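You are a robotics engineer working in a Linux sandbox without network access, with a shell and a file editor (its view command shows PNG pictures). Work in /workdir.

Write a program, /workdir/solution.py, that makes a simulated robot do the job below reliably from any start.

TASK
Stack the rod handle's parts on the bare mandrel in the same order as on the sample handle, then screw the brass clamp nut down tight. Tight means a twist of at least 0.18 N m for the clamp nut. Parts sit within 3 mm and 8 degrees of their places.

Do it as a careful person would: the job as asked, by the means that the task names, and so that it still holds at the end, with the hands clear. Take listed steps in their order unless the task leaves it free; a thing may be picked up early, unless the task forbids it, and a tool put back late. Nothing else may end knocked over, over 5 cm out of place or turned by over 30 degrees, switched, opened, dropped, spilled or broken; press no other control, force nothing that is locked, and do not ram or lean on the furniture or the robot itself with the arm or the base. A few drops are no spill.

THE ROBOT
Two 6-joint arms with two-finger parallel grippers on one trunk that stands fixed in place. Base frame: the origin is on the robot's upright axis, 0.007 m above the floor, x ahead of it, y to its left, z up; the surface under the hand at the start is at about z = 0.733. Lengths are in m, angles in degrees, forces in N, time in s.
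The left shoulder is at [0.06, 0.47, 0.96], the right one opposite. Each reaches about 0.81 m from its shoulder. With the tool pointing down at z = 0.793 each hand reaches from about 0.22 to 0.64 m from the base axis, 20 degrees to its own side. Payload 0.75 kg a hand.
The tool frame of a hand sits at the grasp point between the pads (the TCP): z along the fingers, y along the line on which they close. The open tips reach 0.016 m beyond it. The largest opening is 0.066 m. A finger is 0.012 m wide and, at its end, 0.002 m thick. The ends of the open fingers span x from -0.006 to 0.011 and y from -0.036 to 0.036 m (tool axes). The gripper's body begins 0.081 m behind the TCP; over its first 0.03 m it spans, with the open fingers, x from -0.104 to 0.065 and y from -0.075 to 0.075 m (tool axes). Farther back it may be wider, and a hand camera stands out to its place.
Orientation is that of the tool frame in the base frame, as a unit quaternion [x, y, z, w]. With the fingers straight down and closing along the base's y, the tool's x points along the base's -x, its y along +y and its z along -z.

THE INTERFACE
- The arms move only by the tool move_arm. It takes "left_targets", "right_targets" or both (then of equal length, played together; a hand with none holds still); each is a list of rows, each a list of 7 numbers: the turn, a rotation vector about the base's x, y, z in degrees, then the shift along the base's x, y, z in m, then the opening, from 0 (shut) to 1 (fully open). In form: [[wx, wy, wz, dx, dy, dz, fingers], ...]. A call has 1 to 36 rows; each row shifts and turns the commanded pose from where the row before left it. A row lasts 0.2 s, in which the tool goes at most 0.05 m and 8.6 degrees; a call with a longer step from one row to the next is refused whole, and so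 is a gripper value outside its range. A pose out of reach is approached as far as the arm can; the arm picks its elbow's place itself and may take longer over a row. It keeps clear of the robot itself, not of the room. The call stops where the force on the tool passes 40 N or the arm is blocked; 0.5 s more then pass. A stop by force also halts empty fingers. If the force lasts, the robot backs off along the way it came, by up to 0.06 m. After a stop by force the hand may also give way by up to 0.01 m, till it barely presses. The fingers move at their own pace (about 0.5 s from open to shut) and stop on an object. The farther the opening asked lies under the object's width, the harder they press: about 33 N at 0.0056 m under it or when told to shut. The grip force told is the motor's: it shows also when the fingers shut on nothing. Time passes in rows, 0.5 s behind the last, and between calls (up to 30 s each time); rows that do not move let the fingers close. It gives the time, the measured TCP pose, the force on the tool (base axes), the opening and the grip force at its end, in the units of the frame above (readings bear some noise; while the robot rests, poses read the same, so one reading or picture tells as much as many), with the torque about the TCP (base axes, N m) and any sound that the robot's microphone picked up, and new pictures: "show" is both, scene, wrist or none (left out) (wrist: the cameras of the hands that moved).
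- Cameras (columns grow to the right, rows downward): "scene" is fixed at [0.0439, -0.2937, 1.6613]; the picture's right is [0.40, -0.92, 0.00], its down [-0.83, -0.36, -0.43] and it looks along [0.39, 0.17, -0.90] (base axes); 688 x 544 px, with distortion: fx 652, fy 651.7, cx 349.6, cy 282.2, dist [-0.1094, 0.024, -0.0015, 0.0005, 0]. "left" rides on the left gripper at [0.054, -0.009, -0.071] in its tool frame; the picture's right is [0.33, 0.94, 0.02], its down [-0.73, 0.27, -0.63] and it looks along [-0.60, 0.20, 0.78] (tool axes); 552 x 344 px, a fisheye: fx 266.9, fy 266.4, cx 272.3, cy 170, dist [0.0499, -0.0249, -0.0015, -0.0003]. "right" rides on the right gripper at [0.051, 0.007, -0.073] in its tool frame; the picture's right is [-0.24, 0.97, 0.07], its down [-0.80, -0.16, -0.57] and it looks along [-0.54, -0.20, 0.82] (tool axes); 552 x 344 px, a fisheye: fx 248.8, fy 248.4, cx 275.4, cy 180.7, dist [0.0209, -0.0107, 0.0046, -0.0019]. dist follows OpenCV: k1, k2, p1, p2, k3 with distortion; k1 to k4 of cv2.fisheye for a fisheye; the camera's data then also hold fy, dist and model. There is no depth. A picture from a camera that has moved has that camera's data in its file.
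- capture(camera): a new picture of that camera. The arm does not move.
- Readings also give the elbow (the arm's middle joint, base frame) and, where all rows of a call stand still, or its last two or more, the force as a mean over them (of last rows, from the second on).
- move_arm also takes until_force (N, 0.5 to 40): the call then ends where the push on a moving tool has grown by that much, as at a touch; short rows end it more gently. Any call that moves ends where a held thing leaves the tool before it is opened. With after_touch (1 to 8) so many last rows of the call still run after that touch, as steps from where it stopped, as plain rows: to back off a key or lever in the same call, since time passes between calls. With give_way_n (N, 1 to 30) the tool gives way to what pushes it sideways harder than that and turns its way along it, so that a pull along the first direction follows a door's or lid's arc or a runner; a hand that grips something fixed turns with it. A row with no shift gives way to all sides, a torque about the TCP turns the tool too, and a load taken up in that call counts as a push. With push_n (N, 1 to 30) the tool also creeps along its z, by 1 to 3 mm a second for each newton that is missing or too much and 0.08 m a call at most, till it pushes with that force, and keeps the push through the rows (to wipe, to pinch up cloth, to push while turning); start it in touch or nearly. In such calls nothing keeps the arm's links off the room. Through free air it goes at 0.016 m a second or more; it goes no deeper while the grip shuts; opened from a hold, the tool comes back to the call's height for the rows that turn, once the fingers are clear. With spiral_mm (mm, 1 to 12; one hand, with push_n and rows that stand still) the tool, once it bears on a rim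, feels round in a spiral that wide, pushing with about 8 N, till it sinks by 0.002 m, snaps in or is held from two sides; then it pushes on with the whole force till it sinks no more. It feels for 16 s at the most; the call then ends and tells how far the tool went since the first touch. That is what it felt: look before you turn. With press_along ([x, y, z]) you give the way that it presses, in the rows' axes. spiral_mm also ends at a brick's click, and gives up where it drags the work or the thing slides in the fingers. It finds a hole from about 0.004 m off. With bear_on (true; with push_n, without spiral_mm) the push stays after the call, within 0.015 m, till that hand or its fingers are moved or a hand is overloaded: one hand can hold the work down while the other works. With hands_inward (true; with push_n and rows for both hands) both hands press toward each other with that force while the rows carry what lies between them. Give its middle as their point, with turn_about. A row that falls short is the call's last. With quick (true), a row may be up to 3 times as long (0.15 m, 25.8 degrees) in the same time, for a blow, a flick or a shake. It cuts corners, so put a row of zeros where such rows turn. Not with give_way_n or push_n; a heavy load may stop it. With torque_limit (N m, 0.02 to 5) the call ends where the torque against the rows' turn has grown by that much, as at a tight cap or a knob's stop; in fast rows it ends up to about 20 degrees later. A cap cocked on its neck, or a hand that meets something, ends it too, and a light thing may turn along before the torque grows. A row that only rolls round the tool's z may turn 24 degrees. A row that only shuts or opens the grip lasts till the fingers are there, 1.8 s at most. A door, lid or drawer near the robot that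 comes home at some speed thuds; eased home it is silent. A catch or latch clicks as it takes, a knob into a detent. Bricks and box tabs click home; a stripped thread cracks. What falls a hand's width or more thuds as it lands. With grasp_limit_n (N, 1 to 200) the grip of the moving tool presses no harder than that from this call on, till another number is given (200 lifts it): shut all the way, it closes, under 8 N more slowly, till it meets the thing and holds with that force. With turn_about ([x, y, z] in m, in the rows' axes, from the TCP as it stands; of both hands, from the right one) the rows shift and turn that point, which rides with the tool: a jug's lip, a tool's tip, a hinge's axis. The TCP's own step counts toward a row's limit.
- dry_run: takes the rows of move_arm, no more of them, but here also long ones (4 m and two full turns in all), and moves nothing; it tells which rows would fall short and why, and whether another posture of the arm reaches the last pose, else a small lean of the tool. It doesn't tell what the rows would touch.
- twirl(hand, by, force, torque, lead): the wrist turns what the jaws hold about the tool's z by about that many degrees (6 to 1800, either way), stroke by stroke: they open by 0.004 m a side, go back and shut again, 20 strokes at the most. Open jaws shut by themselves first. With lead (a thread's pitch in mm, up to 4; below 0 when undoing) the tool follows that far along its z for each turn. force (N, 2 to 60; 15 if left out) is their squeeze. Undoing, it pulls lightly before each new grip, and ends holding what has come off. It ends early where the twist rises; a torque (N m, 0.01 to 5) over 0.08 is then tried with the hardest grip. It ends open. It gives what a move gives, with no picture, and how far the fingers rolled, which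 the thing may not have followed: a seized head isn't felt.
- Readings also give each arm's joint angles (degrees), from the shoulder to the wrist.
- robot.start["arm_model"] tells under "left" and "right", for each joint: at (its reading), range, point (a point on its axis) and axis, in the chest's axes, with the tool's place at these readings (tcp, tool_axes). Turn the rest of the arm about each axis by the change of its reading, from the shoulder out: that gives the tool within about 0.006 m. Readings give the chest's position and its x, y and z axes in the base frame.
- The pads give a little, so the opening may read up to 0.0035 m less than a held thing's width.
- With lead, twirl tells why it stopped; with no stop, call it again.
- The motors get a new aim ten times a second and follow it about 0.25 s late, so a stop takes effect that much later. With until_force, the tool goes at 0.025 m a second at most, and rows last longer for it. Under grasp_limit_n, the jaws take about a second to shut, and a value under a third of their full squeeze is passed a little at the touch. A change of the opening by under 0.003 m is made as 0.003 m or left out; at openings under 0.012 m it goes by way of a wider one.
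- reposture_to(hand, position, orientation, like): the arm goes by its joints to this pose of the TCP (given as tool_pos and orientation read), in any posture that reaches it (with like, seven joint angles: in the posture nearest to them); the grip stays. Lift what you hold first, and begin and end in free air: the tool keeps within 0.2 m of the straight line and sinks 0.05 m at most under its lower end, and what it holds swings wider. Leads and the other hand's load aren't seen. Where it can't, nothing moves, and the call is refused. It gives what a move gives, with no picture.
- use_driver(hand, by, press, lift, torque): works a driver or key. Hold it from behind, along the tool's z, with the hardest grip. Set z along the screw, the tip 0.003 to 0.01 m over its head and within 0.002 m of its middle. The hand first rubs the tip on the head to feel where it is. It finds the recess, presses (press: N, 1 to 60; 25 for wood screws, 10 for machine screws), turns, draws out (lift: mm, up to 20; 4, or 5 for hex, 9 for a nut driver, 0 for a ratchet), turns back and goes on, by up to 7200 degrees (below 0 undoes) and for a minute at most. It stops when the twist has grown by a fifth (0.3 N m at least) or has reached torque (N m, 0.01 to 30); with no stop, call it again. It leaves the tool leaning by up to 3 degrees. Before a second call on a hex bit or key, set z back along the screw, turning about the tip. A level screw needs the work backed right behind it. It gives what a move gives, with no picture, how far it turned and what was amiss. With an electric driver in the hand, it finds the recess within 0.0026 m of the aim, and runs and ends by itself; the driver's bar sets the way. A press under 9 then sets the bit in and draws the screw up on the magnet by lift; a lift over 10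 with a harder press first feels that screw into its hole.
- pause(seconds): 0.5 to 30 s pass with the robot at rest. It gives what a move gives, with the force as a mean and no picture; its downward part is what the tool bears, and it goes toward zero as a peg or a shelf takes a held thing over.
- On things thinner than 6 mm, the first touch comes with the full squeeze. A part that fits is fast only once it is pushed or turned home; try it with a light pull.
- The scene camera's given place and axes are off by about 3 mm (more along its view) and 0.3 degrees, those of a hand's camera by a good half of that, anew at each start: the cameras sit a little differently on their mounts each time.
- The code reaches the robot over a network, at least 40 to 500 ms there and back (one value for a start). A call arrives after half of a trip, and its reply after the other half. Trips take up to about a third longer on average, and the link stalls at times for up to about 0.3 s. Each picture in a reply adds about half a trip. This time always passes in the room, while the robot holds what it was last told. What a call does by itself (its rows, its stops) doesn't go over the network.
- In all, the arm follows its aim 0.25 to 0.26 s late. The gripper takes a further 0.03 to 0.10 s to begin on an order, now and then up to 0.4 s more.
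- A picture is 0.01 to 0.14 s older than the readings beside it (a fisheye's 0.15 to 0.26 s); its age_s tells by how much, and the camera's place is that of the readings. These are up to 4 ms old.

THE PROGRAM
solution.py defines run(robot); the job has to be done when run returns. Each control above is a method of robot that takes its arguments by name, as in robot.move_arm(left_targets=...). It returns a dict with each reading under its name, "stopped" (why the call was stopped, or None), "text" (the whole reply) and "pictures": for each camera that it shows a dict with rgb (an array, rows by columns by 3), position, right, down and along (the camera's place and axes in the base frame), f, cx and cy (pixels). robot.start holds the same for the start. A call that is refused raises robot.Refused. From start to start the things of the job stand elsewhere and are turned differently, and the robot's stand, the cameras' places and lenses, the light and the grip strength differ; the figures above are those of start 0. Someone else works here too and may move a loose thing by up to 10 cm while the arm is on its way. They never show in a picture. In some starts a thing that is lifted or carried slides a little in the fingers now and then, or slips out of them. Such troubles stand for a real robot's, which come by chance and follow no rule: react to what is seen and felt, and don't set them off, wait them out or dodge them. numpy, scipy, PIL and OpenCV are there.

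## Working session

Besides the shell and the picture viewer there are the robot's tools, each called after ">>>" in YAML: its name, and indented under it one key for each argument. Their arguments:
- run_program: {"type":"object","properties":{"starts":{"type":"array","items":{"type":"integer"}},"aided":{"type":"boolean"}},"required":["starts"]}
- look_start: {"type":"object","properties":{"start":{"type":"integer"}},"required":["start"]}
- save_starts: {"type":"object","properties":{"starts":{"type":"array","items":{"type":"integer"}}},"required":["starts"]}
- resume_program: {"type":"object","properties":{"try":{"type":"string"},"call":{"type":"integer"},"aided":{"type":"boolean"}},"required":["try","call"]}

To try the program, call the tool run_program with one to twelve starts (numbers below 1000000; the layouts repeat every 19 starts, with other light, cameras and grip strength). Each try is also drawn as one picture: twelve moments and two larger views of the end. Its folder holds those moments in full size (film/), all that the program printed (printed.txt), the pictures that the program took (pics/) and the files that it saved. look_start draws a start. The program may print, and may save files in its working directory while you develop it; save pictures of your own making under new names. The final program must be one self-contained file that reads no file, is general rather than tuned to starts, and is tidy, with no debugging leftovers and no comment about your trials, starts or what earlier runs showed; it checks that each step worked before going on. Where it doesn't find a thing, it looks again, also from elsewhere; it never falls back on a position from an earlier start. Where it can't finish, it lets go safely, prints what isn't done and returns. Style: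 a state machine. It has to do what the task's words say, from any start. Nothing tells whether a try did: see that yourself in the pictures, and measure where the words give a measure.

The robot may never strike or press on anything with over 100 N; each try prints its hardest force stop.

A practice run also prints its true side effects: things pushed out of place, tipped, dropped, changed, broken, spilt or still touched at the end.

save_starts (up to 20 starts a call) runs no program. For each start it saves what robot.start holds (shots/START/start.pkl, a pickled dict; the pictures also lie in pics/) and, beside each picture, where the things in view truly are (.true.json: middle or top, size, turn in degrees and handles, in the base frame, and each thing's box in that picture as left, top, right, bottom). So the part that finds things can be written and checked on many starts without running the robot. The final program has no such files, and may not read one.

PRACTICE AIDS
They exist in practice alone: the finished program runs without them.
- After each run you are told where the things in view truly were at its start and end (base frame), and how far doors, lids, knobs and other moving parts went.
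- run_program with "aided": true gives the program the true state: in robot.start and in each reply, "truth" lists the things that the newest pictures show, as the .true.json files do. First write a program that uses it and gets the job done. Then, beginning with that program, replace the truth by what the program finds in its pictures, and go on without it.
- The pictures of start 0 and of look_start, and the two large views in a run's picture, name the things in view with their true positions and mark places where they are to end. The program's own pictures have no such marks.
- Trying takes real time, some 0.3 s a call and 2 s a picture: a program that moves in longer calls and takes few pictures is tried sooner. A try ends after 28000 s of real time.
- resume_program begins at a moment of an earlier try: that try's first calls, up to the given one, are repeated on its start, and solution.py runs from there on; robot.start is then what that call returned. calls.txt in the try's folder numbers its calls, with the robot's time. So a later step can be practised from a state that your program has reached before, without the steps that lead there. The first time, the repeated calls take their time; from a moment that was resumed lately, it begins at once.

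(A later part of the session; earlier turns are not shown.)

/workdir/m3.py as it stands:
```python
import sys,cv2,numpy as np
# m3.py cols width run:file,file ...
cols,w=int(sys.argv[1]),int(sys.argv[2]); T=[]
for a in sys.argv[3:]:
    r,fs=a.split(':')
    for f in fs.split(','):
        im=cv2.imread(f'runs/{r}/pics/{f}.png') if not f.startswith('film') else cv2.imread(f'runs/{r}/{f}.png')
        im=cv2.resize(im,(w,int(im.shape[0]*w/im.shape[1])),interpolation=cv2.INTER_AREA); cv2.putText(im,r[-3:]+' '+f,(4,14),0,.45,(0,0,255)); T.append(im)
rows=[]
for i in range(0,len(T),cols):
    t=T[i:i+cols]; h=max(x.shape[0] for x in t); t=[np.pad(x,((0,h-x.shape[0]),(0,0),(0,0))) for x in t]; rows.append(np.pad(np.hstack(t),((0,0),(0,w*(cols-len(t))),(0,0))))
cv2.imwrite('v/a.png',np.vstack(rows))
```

View /workdir/runs/054_start128/film.png

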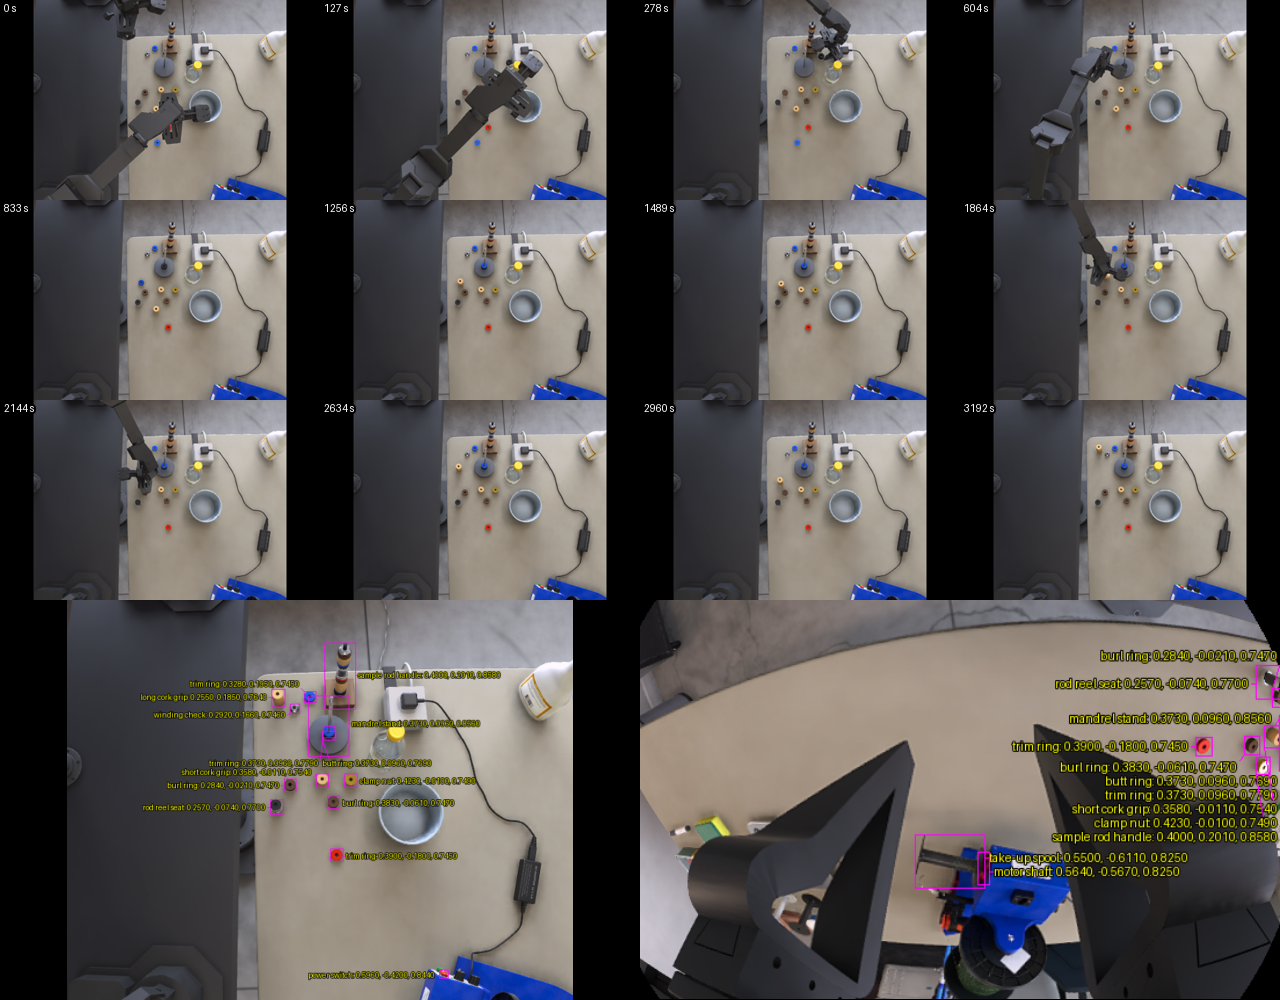

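```bash
cd /workdir && cat x_lim.py exp.py build.sh nn.sh; printf 'MAX_CALLS=1000\nSTART_SETBACKS=0\n' > x_lim.py; sh build.sh dev.py x_lim.py exp.py; cat dev.py
```

```text
MAX_CALLS=2000; START_SETBACKS=22
import copy,builtins
def _print(*a):
    note(*[str(x)[:90] for x in a]); builtins.print(len(R.log)-1,*[str(x)[:70] for x in a])
def snap(job): return copy.deepcopy({k:v for k,v in vars(job).items() if k not in('robot','arms','room','worker','hand','scene','allowance')}|{'belief':job.allowance.learnt if hasattr(job,'allowance') else None,'arms':{s:{k:v for k,v in vars(a).items() if k not in('robot','reply')} for s,a in job.arms.items()},'worker':getattr(job,'worker',job.hand).side,'hand':job.hand.side})
def run(robot):
    global R,print
    R=Rec(robot); print=_print; snaps={}
    resumed='STATE' in globals()
    if resumed:
        for s in ('left','right'): robot.start.setdefault('pictures',{}).setdefault(s,{'position':np.zeros(3),'rgb':np.zeros((8,8,3),np.uint8),'right':[1,0,0],'down':[0,1,0],'along':[0,0,1],'cy':1,'fy':1})
    job=Job(R); state=job.survey; job.setbacks=globals().get('START_SETBACKS',14)
    if resumed:
        for s,a in STATE.pop('arms').items(): vars(job.arms[s]).update(a)
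        job.worker,job.hand=job.arms[STATE.pop('worker')],job.arms[STATE.pop('hand')]; STATE.pop('setbacks'); vars(job).update(STATE); job.allowance=Allowance(); job.allowance.belief=job.allowance.learnt=STATE['belief']; state=getattr(job,FIRST); job.scene=type('V',(),{'field':np.zeros((544,688),np.uint8)}); job.axis=UP if job.axis[2]==1 else job.axis
    try:
        while state and job.setbacks<PATIENCE+4 and len(R.log)<globals().get('MAX_CALLS',1800):
            snaps[len(R.log)-1,state.__name__]=snap(job)
            try: state=state()
            except Exception as trouble:
                if not isinstance(trouble,Setback): import traceback; builtins.print('EXC',traceback.format_exc()[-420:]); job.setbacks+=8
                print("Setback:",trouble); job.setbacks+=1; state=job.recover
        job.report()
    finally:
        R.save(); pickle.dump(snaps,open('snaps.pkl','wb'))
cat head.py src/*.py "$@" > solution.py && python -m py_compile solution.py && wc -l solution.py
# usage: nn.sh run from to
awk -v a=$2 -v b=$3 '$1>=a&&$1<=b' runs/$1/notes.txt | grep -v -E "trail|Setback: the .* not where" | tr -s ' ' | sed "s/\[ /[/g; s/'//g; s/; the commanded.*//" | cut -c1-130
1825 solution.py
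import pickle, time
np.set_printoptions(precision=1,suppress=True,linewidth=200)
class Rec:
    def __init__(s,robot):
        s.r=robot; s.start=robot.start; s.Refused=robot.Refused; s.log=[('start',{},robot.start)]; s.last=robot.start
    def __getattr__(s,name):
        def f(**k):
            o=getattr(s.r,name)(**k); s.log.append((name,k,o)); s.last=o; return o
        return f
    def save(s):
        out=[]
        for n,k,o in s.log:
            o=dict(o); o['pictures']={c:{**p,'rgb':cv2.imencode('.jpg',np.asarray(p['rgb']),[cv2.IMWRITE_JPEG_QUALITY,97,cv2.IMWRITE_JPEG_SAMPLING_FACTOR,cv2.IMWRITE_JPEG_SAMPLING_FACTOR_444])[1]} for c,p in o.get('pictures',{}).items()}; out.append((n,k,o))
        pickle.dump(out,open('log.pkl','wb'))
def thing(o,name,k=0):
    t=o['truth']; t=t['things'] if isinstance(t,dict) else t
    return [x for x in t if x['name']==name][k]
def st(o,n='butt ring'):
    t=thing(o,n); m=thing(o,'mandrel stand')
    return f"   part {t['centre']} yaw {t['yaw']} tilt {t['tilt']} {t['foot_top_z']} stand {m['centre']} {m['yaw']} {m['tilt']}"
def extra(o): return [l for l in o['text'].split('\n') if not l.startswith(('left','right_','right joints','chest','time_s'))]
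def note(*a,loud=False):
    s=f"{len(R.log)-1} "+' '.join(map(str,a))
    with open('notes.txt','a') as f: f.write(s+'\n')
    if loud: import builtins; builtins.print(s)
ORDER=['butt ring','blue ring','long cork','burl ring','red ring','reel seat','blue ring','short cork','burl ring','winding check',NUT]
```

>>> run_program:
  starts: [128,126]
  aided: true

```text
start 128: the program ran to its end; ended at 1733 s after 1020 calls; force stops 0; side effects: none; picture: runs/055_start128/film.png
truly, at the start (base frame, m): mandrel stand middle [0.372, 0.097, 0.856], turned -68.0 degrees; butt ring middle [0.49, 0.124, 0.748], turned -50.0 degrees; trim ring middle [0.328, 0.195, 0.745], turned 110.0 degrees; long cork grip middle [0.336, -0.102, 0.764], turned -143.0 degrees; burl ring middle [0.383, -0.061, 0.747], turned -5.0 degrees; trim ring middle [0.39, -0.18, 0.745], turned 51.0 degrees; rod reel seat middle [0.257, -0.074, 0.77], turned -174.0 degrees; trim ring middle [0.341, -0.248, 0.745], turned -143.0 degrees; short cork grip middle [0.358, -0.011, 0.754], turned -43.0 degrees; burl ring middle [0.284, -0.021, 0.747], turned -102.0 degrees; winding check middle [0.292, 0.166, 0.746], turned -174.0 degrees; clamp nut middle [0.423, -0.01, 0.749], turned 143.0 degrees; lid middle [0.492, 0.039, 0.951], turned -75.0 degrees; soaking tub middle [0.547, -0.093, 0.779], turned -88.0 degrees; water bottle middle [0.492, 0.039, 0.848], turned -75.0 degrees; sample rod handle middle [0.4, 0.201, 0.858], turned -88.0 degrees
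truly, at the end (base frame, m): mandrel stand middle [0.373, 0.096, 0.856], turned -81.0 degrees; butt ring middle [0.373, 0.096, 0.769], turned -93.0 degrees; trim ring middle [0.373, 0.096, 0.908], turned -179.0 degrees; long cork grip middle [0.373, 0.096, 0.806], turned -24.0 degrees; burl ring middle [0.373, 0.096, 0.943], turned 62.0 degrees; trim ring middle [0.374, 0.096, 0.844], turned -2.0 degrees; rod reel seat middle [0.373, 0.096, 0.876], turned -116.0 degrees; trim ring middle [0.374, 0.096, 0.779], turned 68.0 degrees; short cork grip middle [0.374, 0.096, 0.925], turned 24.0 degrees; burl ring middle [0.374, 0.096, 0.834], turned -39.0 degrees; winding check middle [0.374, 0.096, 0.953], turned -139.0 degrees; clamp nut middle [0.373, 0.096, 0.965], turned 141.0 degrees; lid middle [0.492, 0.039, 0.951], turned -75.0 degrees; sample rod handle middle [0.4, 0.201, 0.858], turned -88.0 degrees; water bottle middle [0.492, 0.039, 0.848], turned -75.0 degrees; spooler plug middle [0.552, 0.157, 0.803], turned -88.0 degrees
truly, parts that move: power switch turns from -12 (shut) to 12 (open) degrees: 12 at the start, 12 to 12 on the way, 12 at the end; motor shaft turns from 0 (shut) to 360 (open) degrees: -0 at the start, -0 to -0 on the way, -0 at the end; jog button slides from 0 (shut) to 4 (open) mm: -0 at the start, -0 to -0 on the way, -0 at the end; speed dial turns from 0 (shut) to 240 (open) degrees: 0 at the start, 0 to 0 on the way, 0 at the end
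18 Setback: the butt ring cannot be reached safely
21 Setback: the butt ring is not where it was
29 Setback: the butt ring is not where it was
39 Setback: the butt ring is not where it was
46 Setback: the butt ring is not where it was
55 Setback: the butt ring is not where it was
64 Setback: the butt ring is not where it was
81 Setback: the butt ring is not in sight
251 Setback: the long cork is not where it was
1020 Setback: stopped in row 21 (left hand): the held thing left the tool; the comma
1020 Not done: the nut is not tight.

start 126: the program ran to its end; ended at 1857 s after 1000 calls; force stops 0; side effects: none; picture: runs/055_start126/film.png
truly, at the start (base frame, m): mandrel stand middle [0.371, 0.054, 0.848], turned -99.0 degrees; butt ring middle [0.437, -0.16, 0.738], turned 91.0 degrees; trim ring middle [0.286, 0.102, 0.735], turned 51.0 degrees; long cork grip middle [0.359, -0.196, 0.755], turned 61.0 degrees; burl ring middle [0.367, -0.143, 0.737], turned -86.0 degrees; trim ring middle [0.341, 0.226, 0.735], turned -28.0 degrees; rod reel seat middle [0.417, -0.208, 0.76], turned -5.0 degrees; trim ring middle [0.458, -0.087, 0.735], turned -144.0 degrees; short cork grip middle [0.445, 0.194, 0.744], turned -88.0 degrees; burl ring middle [0.346, 0.159, 0.737], turned -75.0 degrees; winding check middle [0.312, -0.09, 0.736], turned 30.0 degrees; clamp nut middle [0.381, -0.089, 0.739], turned -28.0 degrees; sample rod handle middle [0.532, 0.16, 0.849], turned -122.0 degrees; lid middle [0.615, 0.04, 0.942], turned -72.0 degrees; water bottle middle [0.615, 0.04, 0.838], turned -72.0 degrees; spooler plug middle [0.629, 0.122, 0.793], turned -95.0 degrees
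truly, at the end (base frame, m): mandrel stand middle [0.371, 0.054, 0.848], turned -99.0 degrees; butt ring middle [0.371, 0.054, 0.759], turned -48.0 degrees; trim ring middle [0.371, 0.053, 0.77], turned 77.0 degrees; long cork grip middle [0.371, 0.053, 0.797], turned 175.0 degrees; burl ring middle [0.371, 0.053, 0.935], turned 136.0 degrees; trim ring middle [0.371, 0.054, 0.835], turned 10.0 degrees; rod reel seat middle [0.371, 0.053, 0.867], turned -119.0 degrees; trim ring middle [0.371, 0.054, 0.9], turned 84.0 degrees; short cork grip middle [0.37, 0.054, 0.917], turned -75.0 degrees; burl ring middle [0.37, 0.053, 0.825], turned -21.0 degrees; winding check middle [0.37, 0.054, 0.945], turned 137.0 degrees; clamp nut middle [0.325, -0.035, 0.739], turned 167.0 degrees; soaking tub middle [0.594, -0.126, 0.771], turned -95.0 degrees; sample rod handle middle [0.532, 0.16, 0.849], turned -122.0 degrees; water bottle middle [0.615, 0.04, 0.838], turned -72.0 degrees; spooler plug middle [0.629, 0.122, 0.793], turned -95.0 degrees
truly, parts that move: power switch turns from -12 (shut) to 12 (open) degrees: 12 at the start, 12 to 12 on the way, 12 at the end; jog button slides from 0 (shut) to 4 (open) mm: -0 at the start, -0 to -0 on the way, -0 at the end; speed dial turns from 0 (shut) to 240 (open) degrees: 0 at the start, 0 to 0 on the way, 0 at the end
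689 Setback: the winding check sits askew in the fingers
746 Setback: the winding check sits askew in the fingers
837 Setback: the winding check sits askew in the fingers
870 Setback: the winding check sits askew in the fingers
908 Setback: the winding check sits askew in the fingers
1000 Not done: still to be put on the mandrel: clamp nut
1000 Not done: the nut is not tight.
```

```bash
cd /workdir && sh nn.sh 055_start126 670 760; echo; grep -E "held" runs/055_start128/notes.txt | tr -s ' ' | cut -c1-80 | head -40
```

```text
670 touch True 2.5 [0.3 -0.9 0.5] 0.69
670 off [1.1 2.1 0. ] 7.3
671 held [-1.5 0.2 1.2] [0. 7.9] 0.56 0.0217
673 held [-1.8 0. 1.8] [-1.3 4.1] 0.57 0.0217
673 tip [0.5 0.1 -0. ] [2.4 1. 1.2 -0.6] False 0.53
680 STOPPED [-0.7 -0. -0.7] drop -0.1
681 held [-1.1 0.3 2.4] [-1.6 4.1] 0.63 0.0217
681 SLID [0.8 0.3 0.6]
681 tip [0.4 -0.1 0. ] [2.1 0.8 0.6 -0.6] False 0.93
688 STOPPED [-0.5 -0.6 -1.1] drop -0.3
689 held [-1. 0.2 2.3] [-1.9 4.1] 0.63 0.0217
689 Setback: the winding check sits askew in the fingers
690 put down [402. 184.] [80. -9.] -9
709 regain False 1.4
710 fallen [406. 178. 737.6] 0.31
710 winding check left [404.4 183.8] [92. 0.] 0.017 0.026
711 lies [2.9 -3.3 -127.6] -2 [-0. -0. -100.] 0.84 [0.99, 0.91, 0.75, 0.94, 0.81, 0.89, 1.3, 1.26]
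711 clear 0.98
711 close in 0.005 0.033
712 lies [0.8 2.2 -51.5] -6 [0. 0. 100.] 0.82 [0.95, 0.87, 0.8, 0.66, 0.94, 0.99, 1.12, 1.41]
712 clear 0.98
713 part [3.5 2.8 -131.4] dz -9 [0.3 1.2] 0.76 0.84
713 kinds {wind: 0.74}
713 close in 0.003 0.034
714 part [-0.5 0.2 -35.5] dz -11 [2.7 -2.5] 0.7 0.63
714 kinds {wind: 0.52}
721 touch True 5.6 [-0.1 0.2 2.1] 0.73
721 off [-4.1 -0.2 0. ] 11.7
743 touch True 0.5 [0.6 1.9 -2.8] 0.66
743 off [-1.3 -1.9 0. ] 1.4
744 held [-0.4 0.2 3.6] [-2.4 -6.6] 0.6 0.0219
746 held [0.5 0.6 1.6] [-2.7 4.2] 0.56 0.0219
746 Setback: the winding check sits askew in the fingers
747 put down [474. 88.] [-121. -9.] -9

96 held [1. 0.3 5.8] [-1.5 -0.3] 0.82 0.0264
147 held [-0.9 -0. 2.1] [3.2 1.7] 0.92 0.0261
149 held [-1.3 -0. 2.4] [-2.3 3. ] 0.9 0.0261
161 held [-1.1 0.1 2.6] [-2.6 2.7] 0.89 0.0261
173 held [-0.3 0. 0.8] [ 1.1 -0.1] 0.81 0.0274
189 held [-0.6 -0.4 -1.6] [-0.2 0.3] 0.87 0.0251
221 held [-1.6 0.1 0.7] [ 0.2 -0.2] 0.91 0.0254
223 held [-1.7 0.2 1.2] [-2.1 3.8] 0.86 0.0254
233 held [-1.8 -0. 0.9] [-2.9 4.1] 0.87 0.0254
246 held [-1.9 0.3 0.9] [-0.3 0.2] 0.93 0.0254
269 held [ 3.4 -0.3 -1.9] [-0.9 0.4] 0.76 0.0254
301 held [ 3. -0. -0.9] [0.4 0.1] 0.81 0.0257
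303 held [ 2.7 -0. -1.3] [-2. 2.8] 0.83 0.0257
314 held [ 3.1 -0.1 -1.2] [-0.8 1.2] 0.81 0.0257
323 held [ 3.3 -0.2 -1.3] [0.3 0. ] 0.84 0.0257
338 held [ 3.3 0.2 -1.5] [0.4 0.4] 0.82 0.0257
357 held [ 1.3 -0.1 -0.3] [-0. 0.7] 0.87 0.0251
359 held [ 1.1 0.2 -0.1] [-1. 4.1] 0.87 0.0251
374 held [ 1. -0.1 0.4] [-1.5 -0.5] 0.88 0.0251
391 held [ 0. -0.3 -1.9] [-0.9 -0.1] 0.86 0.0254
424 held [ 1.8 -0. 1.3] [1.2 0.9] 0.86 0.0254
426 held [ 1.8 -0.1 0.9] [-1.9 3. ] 0.84 0.0254
435 held [ 1.7 -0.3 1.3] [-0.5 3. ] 0.85 0.0254
449 held [ 1.7 -0.3 1.2] [ 0.3 -1.4] 0.8 0.0254
463 held [ 6.8 -0.2 -0.2] [-0.1 0.2] 0.61 0.0238
498 held [ 1.5 -0.2 -0.2] [ 0.8 -2. ] 0.71 0.0238
500 held [ 1.5 -0.1 -0.2] [-1.2 2.7] 0.67 0.0238
509 held [ 1.6 -0.2 -0.2] [-1.3 2.4] 0.71 0.0238
518 held [ 1.4 -0.2 -0.4] [-1.4 2.8] 0.68 0.0238
533 held [ 1.7 -0.4 -0.2] [ 0.4 -0.2] 0.71 0.0238
548 held [2.3 0.1 0.8] [2.2 2.3] 0.84 0.0254
550 held [2.3 0.1 0.7] [-0.9 3.5] 0.82 0.0254
558 held [ 1.9 -0.2 1.2] [-1. 3.4] 0.81 0.0254
569 held [ 2.4 -0.2 0.4] [ 0.5 -0.7] 0.88 0.0251
587 held [ 0.2 0. -1.3] [ 0.1 -0.4] 0.94 0.0254
589 held [-0.4 -0.1 -2. ] [-1. 2.8] 0.89 0.0254
597 held [-0.2 0. -1.3] [-1.1 2.9] 0.87 0.0254
611 held [ 0.2 -0.3 -1.4] [-0.2 -0.1] 0.89 0.0254
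628 held [ 2.9 -0.3 -1.1] [-0.4 0.3] 0.91 0.0254
661 held [-0.9 -0.3 0.4] [0.3 0.2] 0.82 0.0251
```

```bash
cd /workdir && cat src/25_fit.py; cat logs.py; head -5 runs/054_start128/calls.txt
```

```text
# ---------------------------------------------------------------- exact poses from edges


class Edges:
    """The colour edges of a view, and the poses of turned things that fit them."""

    def __init__(self, view, scale):
        self.view, self.scale = view, scale
        self.phase = 0.0  # of the flutes, from the diagonal of the base frame
        rgb = cv2.GaussianBlur(view.rgb, (0, 0), 0.7)
        grey = rgb.mean(-1, keepdims=True)
        level = cv2.GaussianBlur(grey, (0, 0), 6)[..., None] + 40
        channels = np.concatenate([grey, 1.5 * cv2.GaussianBlur(rgb[..., ::2] - grey, (0, 0), 0.7)], -1)
        self.slopes = [cv2.Sobel(channels, cv2.CV_32F, *order, scale=1 / 8) / level for order in ((1, 0), (0, 1))]

    def contour(self, kind, foot, axis):
        """Points and tangents of the edges that a thing shows to the camera, evenly spread over the picture."""
        z, r = outline(kind, self.scale)
        colours = [point[2] for point in OUTLINES[kind]]
        high = (self.view.pos - foot) @ axis
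        x = unit(self.view.pos - foot - high * axis)
        far = (self.view.pos - foot) @ x
        limb = (r[:-1] + np.diff(r) / np.diff(z) * (high - z[:-1])) / far  # cosine at which each band turns away
        limbs, ring = np.r_[2 * np.sign(high - z[0]), limb, 2 * np.sign(z[-1] - high)], circle(96)
        arcs = [(ring, BORE * self.scale, z[-1] * (high > 0))] * (kind in LOOSE and not 0 < high < z[-1])
        if kind == NUT and high < 0:
            arcs += [(ring[ring[:, 0] > 0], NUT_HUB * self.scale, height) for height in (0.001, z[0])]
        for i in reversed(range(int(z[0] < 0), len(z))):
            below, above = ring[:, 0] > limbs[i], ring[:, 0] > limbs[i + 1]
            crease = colours[i] != colours[i - 1] or (i == len(z) - 1 and z[i] - z[i - 1] > 0.003)
            crease = crease or (i == 0 and high < 0 and z[1] - z[0] > 0.003)
            arcs.append((ring[(below != above) | (above & crease)], r[i], z[i]))
        points = [arc * radius + height * UP for arc, radius, height in arcs]
        tangents = [np.cross(UP, arc) for arc, _, _ in arcs]
        for i in np.flatnonzero(abs(limb) < 1):
            at = np.arange(0.0005, z[i + 1] - z[i], 0.001)[:, None] / (z[i + 1] - z[i])
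            for sign in (-1, 1):
                out = np.array([limb[i], sign * np.sqrt(1 - limb[i] ** 2), 0])
                a, b = out * r[i] + z[i] * UP, out * r[i + 1] + z[i + 1] * UP
                points.append(a + at * (b - a))
                tangents.append(0 * at + unit(b - a))
        points, tangents = np.concatenate(points), np.concatenate(tangents)
        sight = np.array([far, 0, high]) - points
        crossing = points[:, None] + sight[:, None] * ((z - points[:, 2:]) / sight[:, 2:])[..., None]
        seen = ~(((z - points[:, 2:]) * np.sign(sight[:, 2:]) > 0.001) & (apart(crossing, np.zeros(2)) < r - 0.0001)).any(1)
        frame = np.array([x, np.cross(axis, x), axis])
        if kind in FLUTED:
            rim = (points[:, 2] >= z[-2]) & (apart(points, np.zeros(2)) > 2 * BORE)
            seen &= ~rim | (tangents[:, 2] == 0)
            out = at_height(points, 0.0) * rim[:, None] * FLUTE_DEPTH
            wave = FLUTES * (np.arctan2(points[:, 1:2], points[:, :1]) - np.arctan2(*frame[1::-1].sum(1))) + self.phase
            points, tangents = points + out * np.cos(wave), tangents - out * np.sin(wave) * FLUTES / r[-1]
        points, tangents = foot + points[seen] @ frame, tangents[seen] @ frame
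        pixels = self.view.project(points)
        inside = ((pixels > 1) & (pixels < np.array(self.view.rgb.shape[1::-1]) - 2)).all(1, keepdims=True)
        even = np.unique(pixels // 2 * inside, axis=0, return_index=True)[1]
        return points[even], tangents[even]

    def across(self, points, tangents):
        """Pixels of edge points and the unit normals of the edges there."""
        pixels = self.view.project(points)
        along = unit(self.view.project(points + 1e-4 * tangents) - pixels)
        return pixels, along[..., ::-1] * [1, -1]

    def strength(self, pixels, normals):
        """How clear an edge with these normals is at these pixels, from 0 to 1."""
        dx, dy = (View.pick(slope, pixels) for slope in self.slopes)
        nx, ny = normals[..., :1], normals[..., 1:]
        slope = np.sqrt(np.maximum(((dx * nx + dy * ny) ** 2 - 2 * (dx * ny - dy * nx) ** 2).sum(-1), 0))
        return slope / (slope + 0.02)

    def nearest(self, pixels, normals, spread):
        """For each point the distance along its normal to the likeliest edge, and that edge's strength."""
        steps = np.arange(-2.5 * spread - 1, 2.5 * spread + 1.1, 0.5)
        profile = self.strength(pixels[:, None] + steps[:, None] * normals[:, None], normals[:, None])
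        profile = cv2.GaussianBlur(profile / (1 - profile), (5, 1), 1.0)
        before, here, after = profile[:, :-2], profile[:, 1:-1], profile[:, 2:]
        clear = here / (1 + here) * ((here >= before) & (here > after))
        best = np.arange(len(pixels)), (clear**2 * np.exp(-0.5 * (steps[1:-1] / spread) ** 2)).argmax(1)
        shift = 0.25 * (after - before)[best] / np.maximum(2 * here - before - after, 1e-6)[best]
        return steps[1:-1][best[1]] + np.clip(shift, -0.25, 0.25), clear[best]

    def score(self, kind, foot, axis, shifts):
        """For each shift of a thing: how much of its contour lies on edges while its top face stays plain."""
        points, tangents = self.contour(kind, foot, axis)
        normals = self.across(points, tangents)[1]
        z, r = outline(kind, self.scale)
        inner = BORE * self.scale * (kind in LOOSE)
        face = foot + z[-1] * axis + circle(8)[:, :2] @ sideways(axis) * (inner + r[-1]) * 0.48
        streaks = self.across(face, axis)[1]
        return np.concatenate([(self.strength(self.view.project(points + batch), normals) ** 2).mean(-1)
                               - 0.3 * (self.strength(self.view.project(face + batch), streaks) ** 2).mean(-1)
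                               for batch in np.array_split(shifts[:, None], len(shifts) // 500 + 1)])

    def slide(self, kind, foot, axis, shifts):
        """The best of these shifts of a thing: its score and its foot."""
        shifts = shifts.reshape(-1, 3)
        score = self.score(kind, foot, axis, shifts)
        return float(score.max()), foot + shifts[score.argmax()]

    def fit(self, kind, foot, axis, lean, rise=0.1, spreads=(3, 3, 2, 2, 1.4, 1, 1, 1)):
        """Refine a pose that is known to `lean` (radians) and `rise` (m): foot, axis, share of edges that agree."""
        first_foot, first_axis = foot, axis
        prior = np.diag(np.array([0.1, 0.1, rise, lean, lean]) ** -2.0)
        for spread in spreads:
            points, tangents = self.contour(kind, foot, axis)
            pixels, normals = self.across(points, tangents)
            gap, clear = self.nearest(pixels, normals, spread)
            sides = sideways(axis)
            moves = [*np.eye(3), *(np.cross(np.cross(axis, side), points - foot) for side in sides)]
            slopes = np.array([((self.view.project(points + 1e-5 * move) - pixels) * normals).sum(-1) for move in moves]).T / 1e-5
            pull, step = prior @ np.concatenate([first_foot - foot, sides @ (first_axis - axis)]), np.zeros(5)
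            for width in (1.0, 0.6, 0.4):
                weight = clear**2 / (1 + ((gap - slopes @ step) / (width * spread)) ** 2)
                step = np.linalg.solve(slopes.T * weight @ slopes + prior, slopes.T @ (weight * gap) + pull)
            foot, axis = foot + step[:3], unit(axis + step[3:] @ sides)
        return foot, axis, float(np.mean((abs(gap - slopes @ step) < 1) & (clear > 0.4)))

    def follow(self, kind, foot, axis, reach):
        """Find a thing again within `reach` of where it is expected."""
        tried = []
        for nearer in (0, 0.05, -0.05):
            start, slid = foot + nearer * (self.view.pos - foot), []
            for self.phase in np.arange(10 if kind in FLUTED else 1) * np.pi / 5:
                slid.append((*self.slide(kind, start, axis, grid(np.zeros(3), reach, 0.0005)), self.phase))
            _, start, self.phase = max(slid, key=first)
            tried.append(self.fit(kind, start, axis, lean=0.05))
            if tried[-1][2] > 0.65:
                break
        return max(tried, key=itemgetter(2))
import pickle,glob
import cv2
def log(name):
    L=pickle.load(open(glob.glob(f'runs/{name}/log.pkl')[0],'rb'))
    for n,k,o in L:
        for p in o.get('pictures',{}).values():
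            if p['rgb'].ndim<3: p['rgb']=cv2.imdecode(p['rgb'],1)
    return L
def pics(L,cams=('left','right')):
    return [(i,c,p,o) for i,(n,k,o) in enumerate(L) if i for c,p in o.get('pictures',{}).items() if c in cams]
def truth(o):
    t=o['truth']; return t['things'] if isinstance(t,dict) else t
import numpy as np
from scipy.spatial.transform import Rotation as _R
def tipof(o,c): return np.array(o[c+'_tool_pos'])+0.016*_R.from_quat(o[c+'_orientation']).as_matrix()[:,2]
def nearest(o,c): return min((t for t in truth(o) if 'size' in t),key=lambda t:np.linalg.norm((t['centre']-tipof(o,c))[:2]))
def exact(name):
    """log with the lossless pictures"""
    import os
    L=pickle.load(open(f'runs/{name}/log.pkl','rb'))
    for c in ('scene','left','right'):
        fs=sorted(glob.glob(f'runs/{name}/pics/*_{c}.png'),key=lambda f:int(os.path.basename(f).split('_')[0]))
        ps=[o['pictures'][c] for n,k,o in L if c in o.get('pictures',{})]
        if len(fs)!=len(ps): print('count',c,len(fs),len(ps))
        for j,p in enumerate(ps): p['rgb']=np.ascontiguousarray(cv2.imread(fs[j])[...,::-1]) if j<len(fs) else cv2.imdecode(p['rgb'],1)
    return L
1 3.2 s move_arm
2 6.6 s move_arm
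3 6.7 s capture
4 14.6 s move_arm
5 16.1 s move_arm
```

```bash
cd /workdir && cat cp1.py; python cp1.py 054_start128 left 0 900 | awk 'NR>=60 && NR<=175' | cut -c1-100
```

```text
import glob,json,os,sys,numpy as np
from scipy.spatial.transform import Rotation as R
d,side,a,b=sys.argv[1],sys.argv[2],int(sys.argv[3]),int(sys.argv[4])
def cam(f):
    j=json.load(open(f)); return np.array(j['position']),np.array([j['right'],j['down'],j['along']]).T
p0,A0=cam(f'runs/{d}/pics/000_{side}.json'); D=np.diag([-1,1,-1.]); M=D.T@A0
out=[]
for f in sorted(glob.glob(f'runs/{d}/pics/*.json'),key=lambda f:int(os.path.basename(f).split('_')[0])):
    i=int(os.path.basename(f).split('_')[0])
    if not a<=i<=b: continue
    if 'scene' in f: out.append('\n'); continue
    if side not in f: continue
    p,A=cam(f); T=A@M.T; tip=p+T@np.array([-.052,0,.088])
    out.append(f'{i}:{tip[0]*1000:.0f},{tip[1]*1000:.0f},{tip[2]*1000:.0f}/{np.degrees(np.arccos(-T[2,2])):.0f}')
print(' '.join(out))
```

```bash
cd /workdir && python cp1.py 054_start128 left 0 480 | grep -v '^\s*$' | cut -c1-520
```

```text
0:262,116,1057/0 
 5:360,96,1013/4 7:341,80,1013/4 8:377,110,1010/4 9:368,105,1023/3 11:349,90,1022/3 12:384,121,1018/3 13:369,103,1021/3 16:373,102,975/4 
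 20:313,259,930/24 22:320,249,911/28 
 40:231,137,1066/4 46:241,-36,854/4 
 56:227,138,1066/4 62:411,113,1067/3 64:508,214,829/26 
 70:413,112,1067/4 71:355,259,1059/5 73:509,233,827/27 
 79:413,113,1066/4 80:356,260,1060/5 82:228,135,1066/4 
 96:229,135,1066/5 97:410,110,1063/3 99:356,259,1059/5 100:215,321,1065/4 
 104:487,116,827/31 105:499,119,793/31 
 111:444,166,846/19 112:452,173,796/19 114:451,172,846/19 115:446,173,782/19 121:453,171,751/21 
 127:459,155,846/24 128:476,162,801/25 129:472,163,844/24 131:475,164,788/24 144:482,162,748/26 176:477,164,749/27 177:478,164,749/26 194:253,104,742/17 
 200:250,80,859/5 201:270,86,781/5 214:263,91,737/4 234:265,90,737/4 236:265,88,737/4 238:368,100,1022/3 249:374,104,967/5 250:372,100,1017/3 258:373,98,969/10 259:370,101,1016/6 267:372,98,969/10 268:369,100,1016/7 276:372,98,969/10 277:368,102,1016/7 287:372,98,969/10 288:368,102,1018/7 298:372,98,969/11 299:367,101,1018/7 307:371,99,969/11 308:368,102,1017/7 316:372,98,969/11 317:368,102,1018/7 332:374,98,959/11 334:368,101,1017/8 356:367,101,1016/8 
 391:265,57,860/4 392:286,69,763/4 402:278,67,737/5 403:279,66,737/5 405:367,101,1018/3 418:375,98,961/5 419:370,102,1017/4 433:263,205,742/12 
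 440:243,194,859/5 441:253,202,783/5 442:249,203,861/5 443:252,203,765/5 452:248,201,739/4 468:252,201,739/3 469:252,200,739/2 471:371,99,1016/6 479:376,97,967/6 480:370,101,1014/6
```

```bash
cd /workdir && sed 's#/{np.degrees(np.arccos(-T\[2,2\])):.0f}#/{np.degrees(T[0,2]):.0f},{np.degrees(T[1,2]):.0f}h{np.degrees(np.arctan2(-T[0,1],T[1,1])):.0f}#' cp1.py > cp2.py; python cp2.py 054_start128 left 380 900 | grep -v '^\s*$' | cut -c1-420
```

```text
 391:265,57,860/1,4h-26 392:286,69,763/1,4h-26 402:278,67,737/3,4h-27 403:279,66,737/3,3h-27 405:367,101,1018/3,1h-49 418:375,98,961/1,5h-49 419:370,102,1017/3,2h-48 433:263,205,742/-8,10h156 
 440:243,194,859/-4,2h-146 441:253,202,783/-4,2h-146 442:249,203,861/-4,2h-146 443:252,203,765/-4,2h-146 452:248,201,739/-3,2h-146 468:252,201,739/-2,2h-146 469:252,200,739/-2,1h-146 471:371,99,1016/6,1h-48 479:376,97,967/3,5h-49 480:370,101,1014/5,2h-48 491:376,96,965/6,1h-49 493:373,101,1016/8,-2h-48 507:376,98,965/10,-4h-49 508:371,99,1016/12,-7h-49 526:272,48,739/-13,5h-178 
 531:257,22,857/1,4h-29 532:281,23,775/1,4h-29 533:273,29,858/1,4h-29 534:277,27,763/1,4h-30 544:273,26,736/3,4h-29 545:274,25,736/3,4h-29 547:369,102,1014/3,2h-48 560:375,98,960/0,6h-49 562:370,101,1016/3,2h-48 
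 565:344,-9,854/0,5h-119 
 629:262,76,858/-3,2h-134 630:278,84,810/-3,2h-134 639:274,86,737/-3,2h-134 640:274,85,737/-3,2h-134 642:371,100,1015/7,-2h-48 653:376,97,966/4,1h-49 654:370,99,1016/6,-2h-49 664:377,96,965/6,-1h-48 665:371,100,1014/7,-3h-48 675:377,95,964/9,-5h-49 676:370,97,1014/10,-7h-49 690:263,204,744/-14,11h162 
 697:255,191,859/-4,7h166 698:269,201,828/-4,7h166 699:266,204,858/-4,7h166 700:267,203,813/-4,7h166 710:264,204,740/-4,7h166 711:264,203,740/-3,7h166 713:369,98,1012/5,-2h-49 721:377,96,966/3,1h-49 722:370,98,1011/5,-2h-49 732:378,94,965/6,-2h-49 733:372,97,1011/8,-4h-48 741:378,94,965/8,-5h-49 742:373,97,1011/10,-7h-48 750:377,95,965/9,-6h-49 751:371,98,1010/10,-8h-49 759:377,95,964/9,-6h-49 760:373,98,1011/10,-8h-
 813:254,26,855/-3,1h-125 814:269,41,824/-3,1h-125 815:267,38,855/-3,1h-125 816:265,39,810/-3,1h-125 826:266,39,736/-2,1h-126 852:263,38,737/-2,1h-126 853:263,37,736/-2,1h-126 855:372,96,1008/7,-2h-48 862:380,94,966/5,1h-49 863:374,96,1008/7,-2h-48 871:379,92,966/6,-1h-49 872:375,94,1007/7,-3h-48 882:381,91,962/8,-5h-49 883:376,95,1010/9,-7h-48 900:247,104,738/-9,-14h-116
```

```bash
cd /workdir && grep -E "STOPPED|IN \[|rehearse|^[0-9]+ tip|again|SLID" runs/055_start128/notes.txt | tr -s ' ' | cut -c1-150; echo;  grep -E "STOPPED|IN \[|rehearse|^[0-9]+ tip|again|SLID|askew" runs/055_start126/notes.txt | tr -s ' ' | cut -c1-150; python m3.py 3 520 054_start128:640_left,642_left,653_left,664_left,675_left,676_left
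```

```text
6 tip [378. 109. 977.1] scale 0.943 table 0.7421 [-4.6 1.4 -0. ] [-49. 0.] [ 3.3 -2.1 -7.3 4.2 -2.3 -5.8 1.5 -2.3 -7.3] 0.012
9 again [ 1. -1.8 -1.5]
12 rehearse [378.9 107.4 975.7] rod [ -0.1 -1.7 233.6] stray [-0. -0.2 -0. ] False 0.46
160 STOPPED [-0.9 5.2 -4.1] drop 0.0
173 IN [ 0.5 -0.2 -9.3] drop -4.1
232 STOPPED [-0. 0.2 -1.5] drop -4.1
246 IN [ 1.1 -0.1 -9.4] drop -4.8
313 STOPPED [ 1.1 0.1 -2.4] drop -4.8
322 STOPPED [ 1. -0.4 -2.5] drop -5.6
338 IN [ 0.1 -0.1 -15.2] drop -6.4
374 IN [ 0.7 0.6 -12. ] drop -6.4
434 STOPPED [0.9 1.2 1.5] drop -6.4
449 IN [ -0.5 0.9 -10.3] drop -5.6
508 STOPPED [ 0.9 0.5 -1. ] drop -5.6
517 STOPPED [ 0.4 0.4 -0.6] drop -6.1
533 IN [ -1.2 0. -14. ] drop -6.6
557 STOPPED [-0.2 0. 1.9] drop -6.6
569 IN [ 0.3 0.4 -8.1] drop -6.6
589 SLID [-0.5 -0.1 -0.7]
596 STOPPED [0.3 0.6 0.8] drop -6.6
611 IN [ -0.5 0.6 -13.5] drop -6.6
675 IN [ -0.9 0.1 -10.8] drop -6.6
691 SLID [ 2. -0.2 -1.6]
699 STOPPED [-0.3 0.5 3.9] drop -6.6
712 STOPPED [-0.8 -0.2 0.9] drop -5.8
721 STOPPED [-0.1 0.4 -0.5] drop -4.9
733 STOPPED [-0.4 -0.5 -7.1] drop -5.5
745 IN [ 0.3 -1.4 -9.4] drop -5.5
805 STOPPED [ 1. 0. -4.2] drop -5.5
817 STOPPED [ 1. 0.2 -4.9] drop -5.5

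6 tip [373.9 56.5 966. ] scale 0.95 table 0.7376 [ 0.2 -0.9 -0. ] [-53. 0.] [-0.9 0.6 2.1 -2.4 2.2 1.2 1. -0.9 1. ] 0.042
9 again [-1.4 -2.2 -0.9]
12 rehearse [372.1 54.2 965.1] rod [ 0.1 0.2 227.6] stray [-0.2 -0. -0. ] False 0.47
103 STOPPED [0.9 4.9 0. ] drop 0.0
117 IN [ 0.2 -0.3 -10.1] drop 0.0
141 STOPPED [-1.6 0.4 0.1] drop 0.0
150 STOPPED [ 0. -0.7 -0.4] drop 0.1
162 IN [ 0.3 -0.6 -11.3] drop 0.0
229 IN [ 0.9 -0.8 -14.9] drop 0.0
280 IN [ 1.4 -0.6 -10.8] drop 0.0
306 IN [-0.3 -0.7 -8.2] drop 0.0
371 IN [ 0.1 0.1 -16.2] drop 0.0
453 IN [ 0.1 -0.3 -12.1] drop 0.0
504 STOPPED [ 1. -1.3 -0.5] drop 0.0
516 IN [ -0.3 0.1 -13.7] drop -0.1
617 IN [-0.3 -0.6 -9.4] drop -0.1
680 STOPPED [-0.7 -0. -0.7] drop -0.1
681 SLID [0.8 0.3 0.6]
688 STOPPED [-0.5 -0.6 -1.1] drop -0.3
689 Setback: the winding check sits askew in the fingers
746 Setback: the winding check sits askew in the fingers
823 STOPPED [ 0. -0.4 1.5] drop -0.3
836 STOPPED [ 2.1 -1. -5.8] drop -0.3
837 Setback: the winding check sits askew in the fingers
870 Setback: the winding check sits askew in the fingers
908 Setback: the winding check sits askew in the fingers
957 IN [ 0.5 -0.9 -9.9] drop -0.3
```

View /workdir/v/a.png

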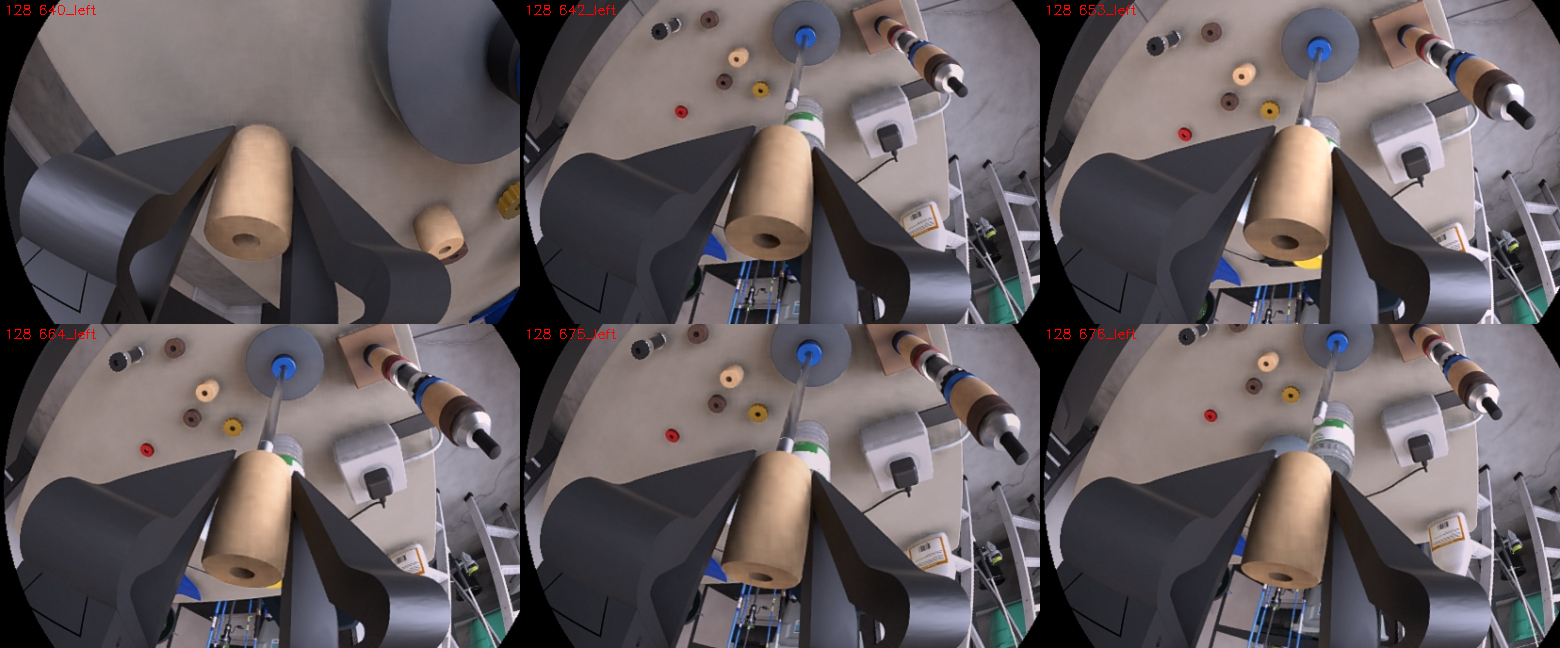

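```bash
cd /workdir && python cp2.py 055_start128 left 0 400 | grep -v '^\s*$' | grep -o "[0-9]*:3[67][0-9],[0-9]*,\(9[0-9][0-9]\|10[0-2][0-9]\)/[-0-9,]*" | tr '\n' ' ' | cut -c1-1500; echo; sed -n 1,75p src/20_vision.py
```

```text
5:361,96,1013/2,-3 8:377,110,1010/2,-3 9:368,106,1021/3,1 13:369,103,1020/3,1 16:372,101,976/1,4 179:369,104,1022/5,1 191:375,104,968/3,3 192:370,102,1017/5,1 205:374,99,959/2,4 207:370,104,1016/5,1 258:368,105,1017/3,1 267:372,100,967/1,5 268:368,103,1015/3,2 282:374,99,959/-0,6 284:368,103,1017/1,3 340:370,101,1018/6,-2 351:376,96,965/4,0 352:371,101,1017/6,-3 360:376,95,964/5,-2 361:371,100,1015/7,-4 377:376,95,952/7,-4 379:370,100,1016/9,-7 398:369,101,1013/2,1 



# ---------------------------------------------------------------- what things look like

# Colours as logs of (brightness against the table's, red/green and blue/green against the robot's grey): mean, spread.
COLOURS = {
    "table": ((-0.05, 0.0, 0.0), (0.22, 0.025, 0.03)),
    "black": ((-1.05, 0.0, 0.0), (0.27, 0.04, 0.06)),
    "blue": ((-0.65, -0.6, 0.6), (0.45, 0.22, 0.2)),
    "red": ((-0.85, 1.15, 0.0), (0.45, 0.3, 0.28)),
    "cork": ((0.02, 0.17, -0.32), (0.22, 0.05, 0.07)),
    "dull cork": ((-0.35, 0.185, -0.33), (0.3, 0.05, 0.08)),
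    "burl": ((-0.7, 0.215, -0.14), (0.2, 0.05, 0.06)),
    "brass": ((-0.5, 0.21, -0.76), (0.45, 0.07, 0.2)),
    "silver": ((-0.12, 0.0, -0.02), (0.35, 0.03, 0.04)),
    "mirror": ((-0.12, 0.0, -0.02), (0.35, 0.03, 0.04)),
    "slate": ((-0.38, -0.05, 0.06), (0.17, 0.03, 0.04)),
    "wood": ((-0.44, 0.19, -0.22), (0.2, 0.045, 0.06)),
    "yellow": ((-0.1, 0.1, -0.76), (0.28, 0.09, 0.2)),
}
SHADES, SHADE_SPREAD = (-0.5, -0.15, 0.2), np.float32([0.05, 0.015, 0.015])  # what an upright face may add to these
RIVALS = {"cork": ["brass", "burl"], "dull cork": ["brass"], "burl": ["black", "cork"], "brass": ["cork"], "yellow": ["cork"], "black": ["burl"]}

# Turned outlines from the foot up: (height mm, radius mm, colour from there to the next point).
OUTLINES = {
    "butt ring": [(0, 13.5, "black"), (2, 14.8, "black"), (11, 14.8, "black"), (14, 13, "black")],
    "blue ring": [(0, 13.5, "blue"), (0.7, 14, "blue"), (7.3, 14, "blue"), (8, 13.5, "blue")],
    "red ring": [(0, 13.5, "red"), (0.7, 14, "red"), (7.3, 14, "red"), (8, 13.5, "red")],
    "burl ring": [(0, 13.5, "burl"), (0.7, 14, "burl"), (11.3, 14, "burl"), (12, 13.5, "burl")],
    "long cork": [(0, 13, "dull cork"), (12, 13.9, "dull cork"), (24, 14.2, "dull cork"), (36, 13.9, "dull cork"), (48, 13, "cork")],
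    "short cork": [(0, 13, "dull cork"), (6.5, 13.9, "dull cork"), (13, 14.2, "dull cork"), (19.5, 13.9, "dull cork"), (26, 13, "cork")],
    "reel seat": [(0, 12.5, "mirror"), (8.5, 12.5, "silver"), (13.7, 10, "black"), (38.2, 10, "black"), (41.2, 12.5, "silver"),
                  (51, 12.5, "black"), (60, 12.6, "black")],
    "winding check": [(0.7, 12, "silver"), (10, 8.1, "silver")],
    "clamp nut": [(5, 14.5, "brass"), (15, 14.5, "brass")],
    "stand": [(0, 50, "black"), (18, 50, "slate")],
    "sample": [(0, 43, "wood"), (21, 43, "wood")],
    "blank": [(0, 4, "black"), (12, 4, "black")],
    "rod": [(-30, 4, "steel"), (-21, 4, "thread"), (-1.4, 4, "thread"), (0, 3.05, "steel")],
    "tip": [(-13, 4, "thread"), (-1.4, 4, "thread"), (0, 3.05, "steel")],
    "bottle": [(203, 16, "yellow"), (216, 16, "yellow")],
    "socket": [(57, 17, "black"), (85, 17, "black")],
}
# Bystanders, known by their tops, as upright cylinders: (x, y, radius, height) in mm.
BYSTANDERS = {
    "bottle": [(0, 0, 35, 160), (0, 0, 28, 185), (0, 0, 20, 216)],
    "socket": [(0, 0, 22, 85), (0, 0, 43, 55)] + [(x, y, 22, 55) for x in (-25, 25) for y in (-25, 25)],
}
STOCK = ["butt ring", "blue ring", "blue ring", "red ring", "burl ring", "burl ring",
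         "long cork", "short cork", "reel seat", "winding check"]
NUT = "clamp nut"
LOOSE = sorted(set(STOCK)) + [NUT]
SHINY = NUT, "reel seat", "winding check"
BORE, NUT_HUB = 0.00425, 0.008  # radii
FLUTED, FLUTES, FLUTE_DEPTH = (NUT, "reel seat"), 14, 0.041  # round the top band; as a share of its radius
MANDREL, STACK_BASE = 0.242, 0.021


def outline(kind, scale):
    """Heights and radii in metres."""
    return np.array([point[:2] for point in OUTLINES[kind]]).T * (1 if kind in BYSTANDERS else scale) / 1000


def circle(count, start=0.0, end=2 * np.pi):
    angle = start + (np.arange(count) + 0.5) / count * (end - start)
    return np.stack([np.cos(angle), np.sin(angle), 0 * angle], -1)


def grid(centre, reach, step):
    """Points of a level square grid."""
    x, y = (np.arange(-r, r + step / 2, step) for r in np.broadcast_to(reach, 2))
    return centre + at_height(np.stack(np.meshgrid(x, y, indexing="ij"), -1), 0.0)


class View:
```

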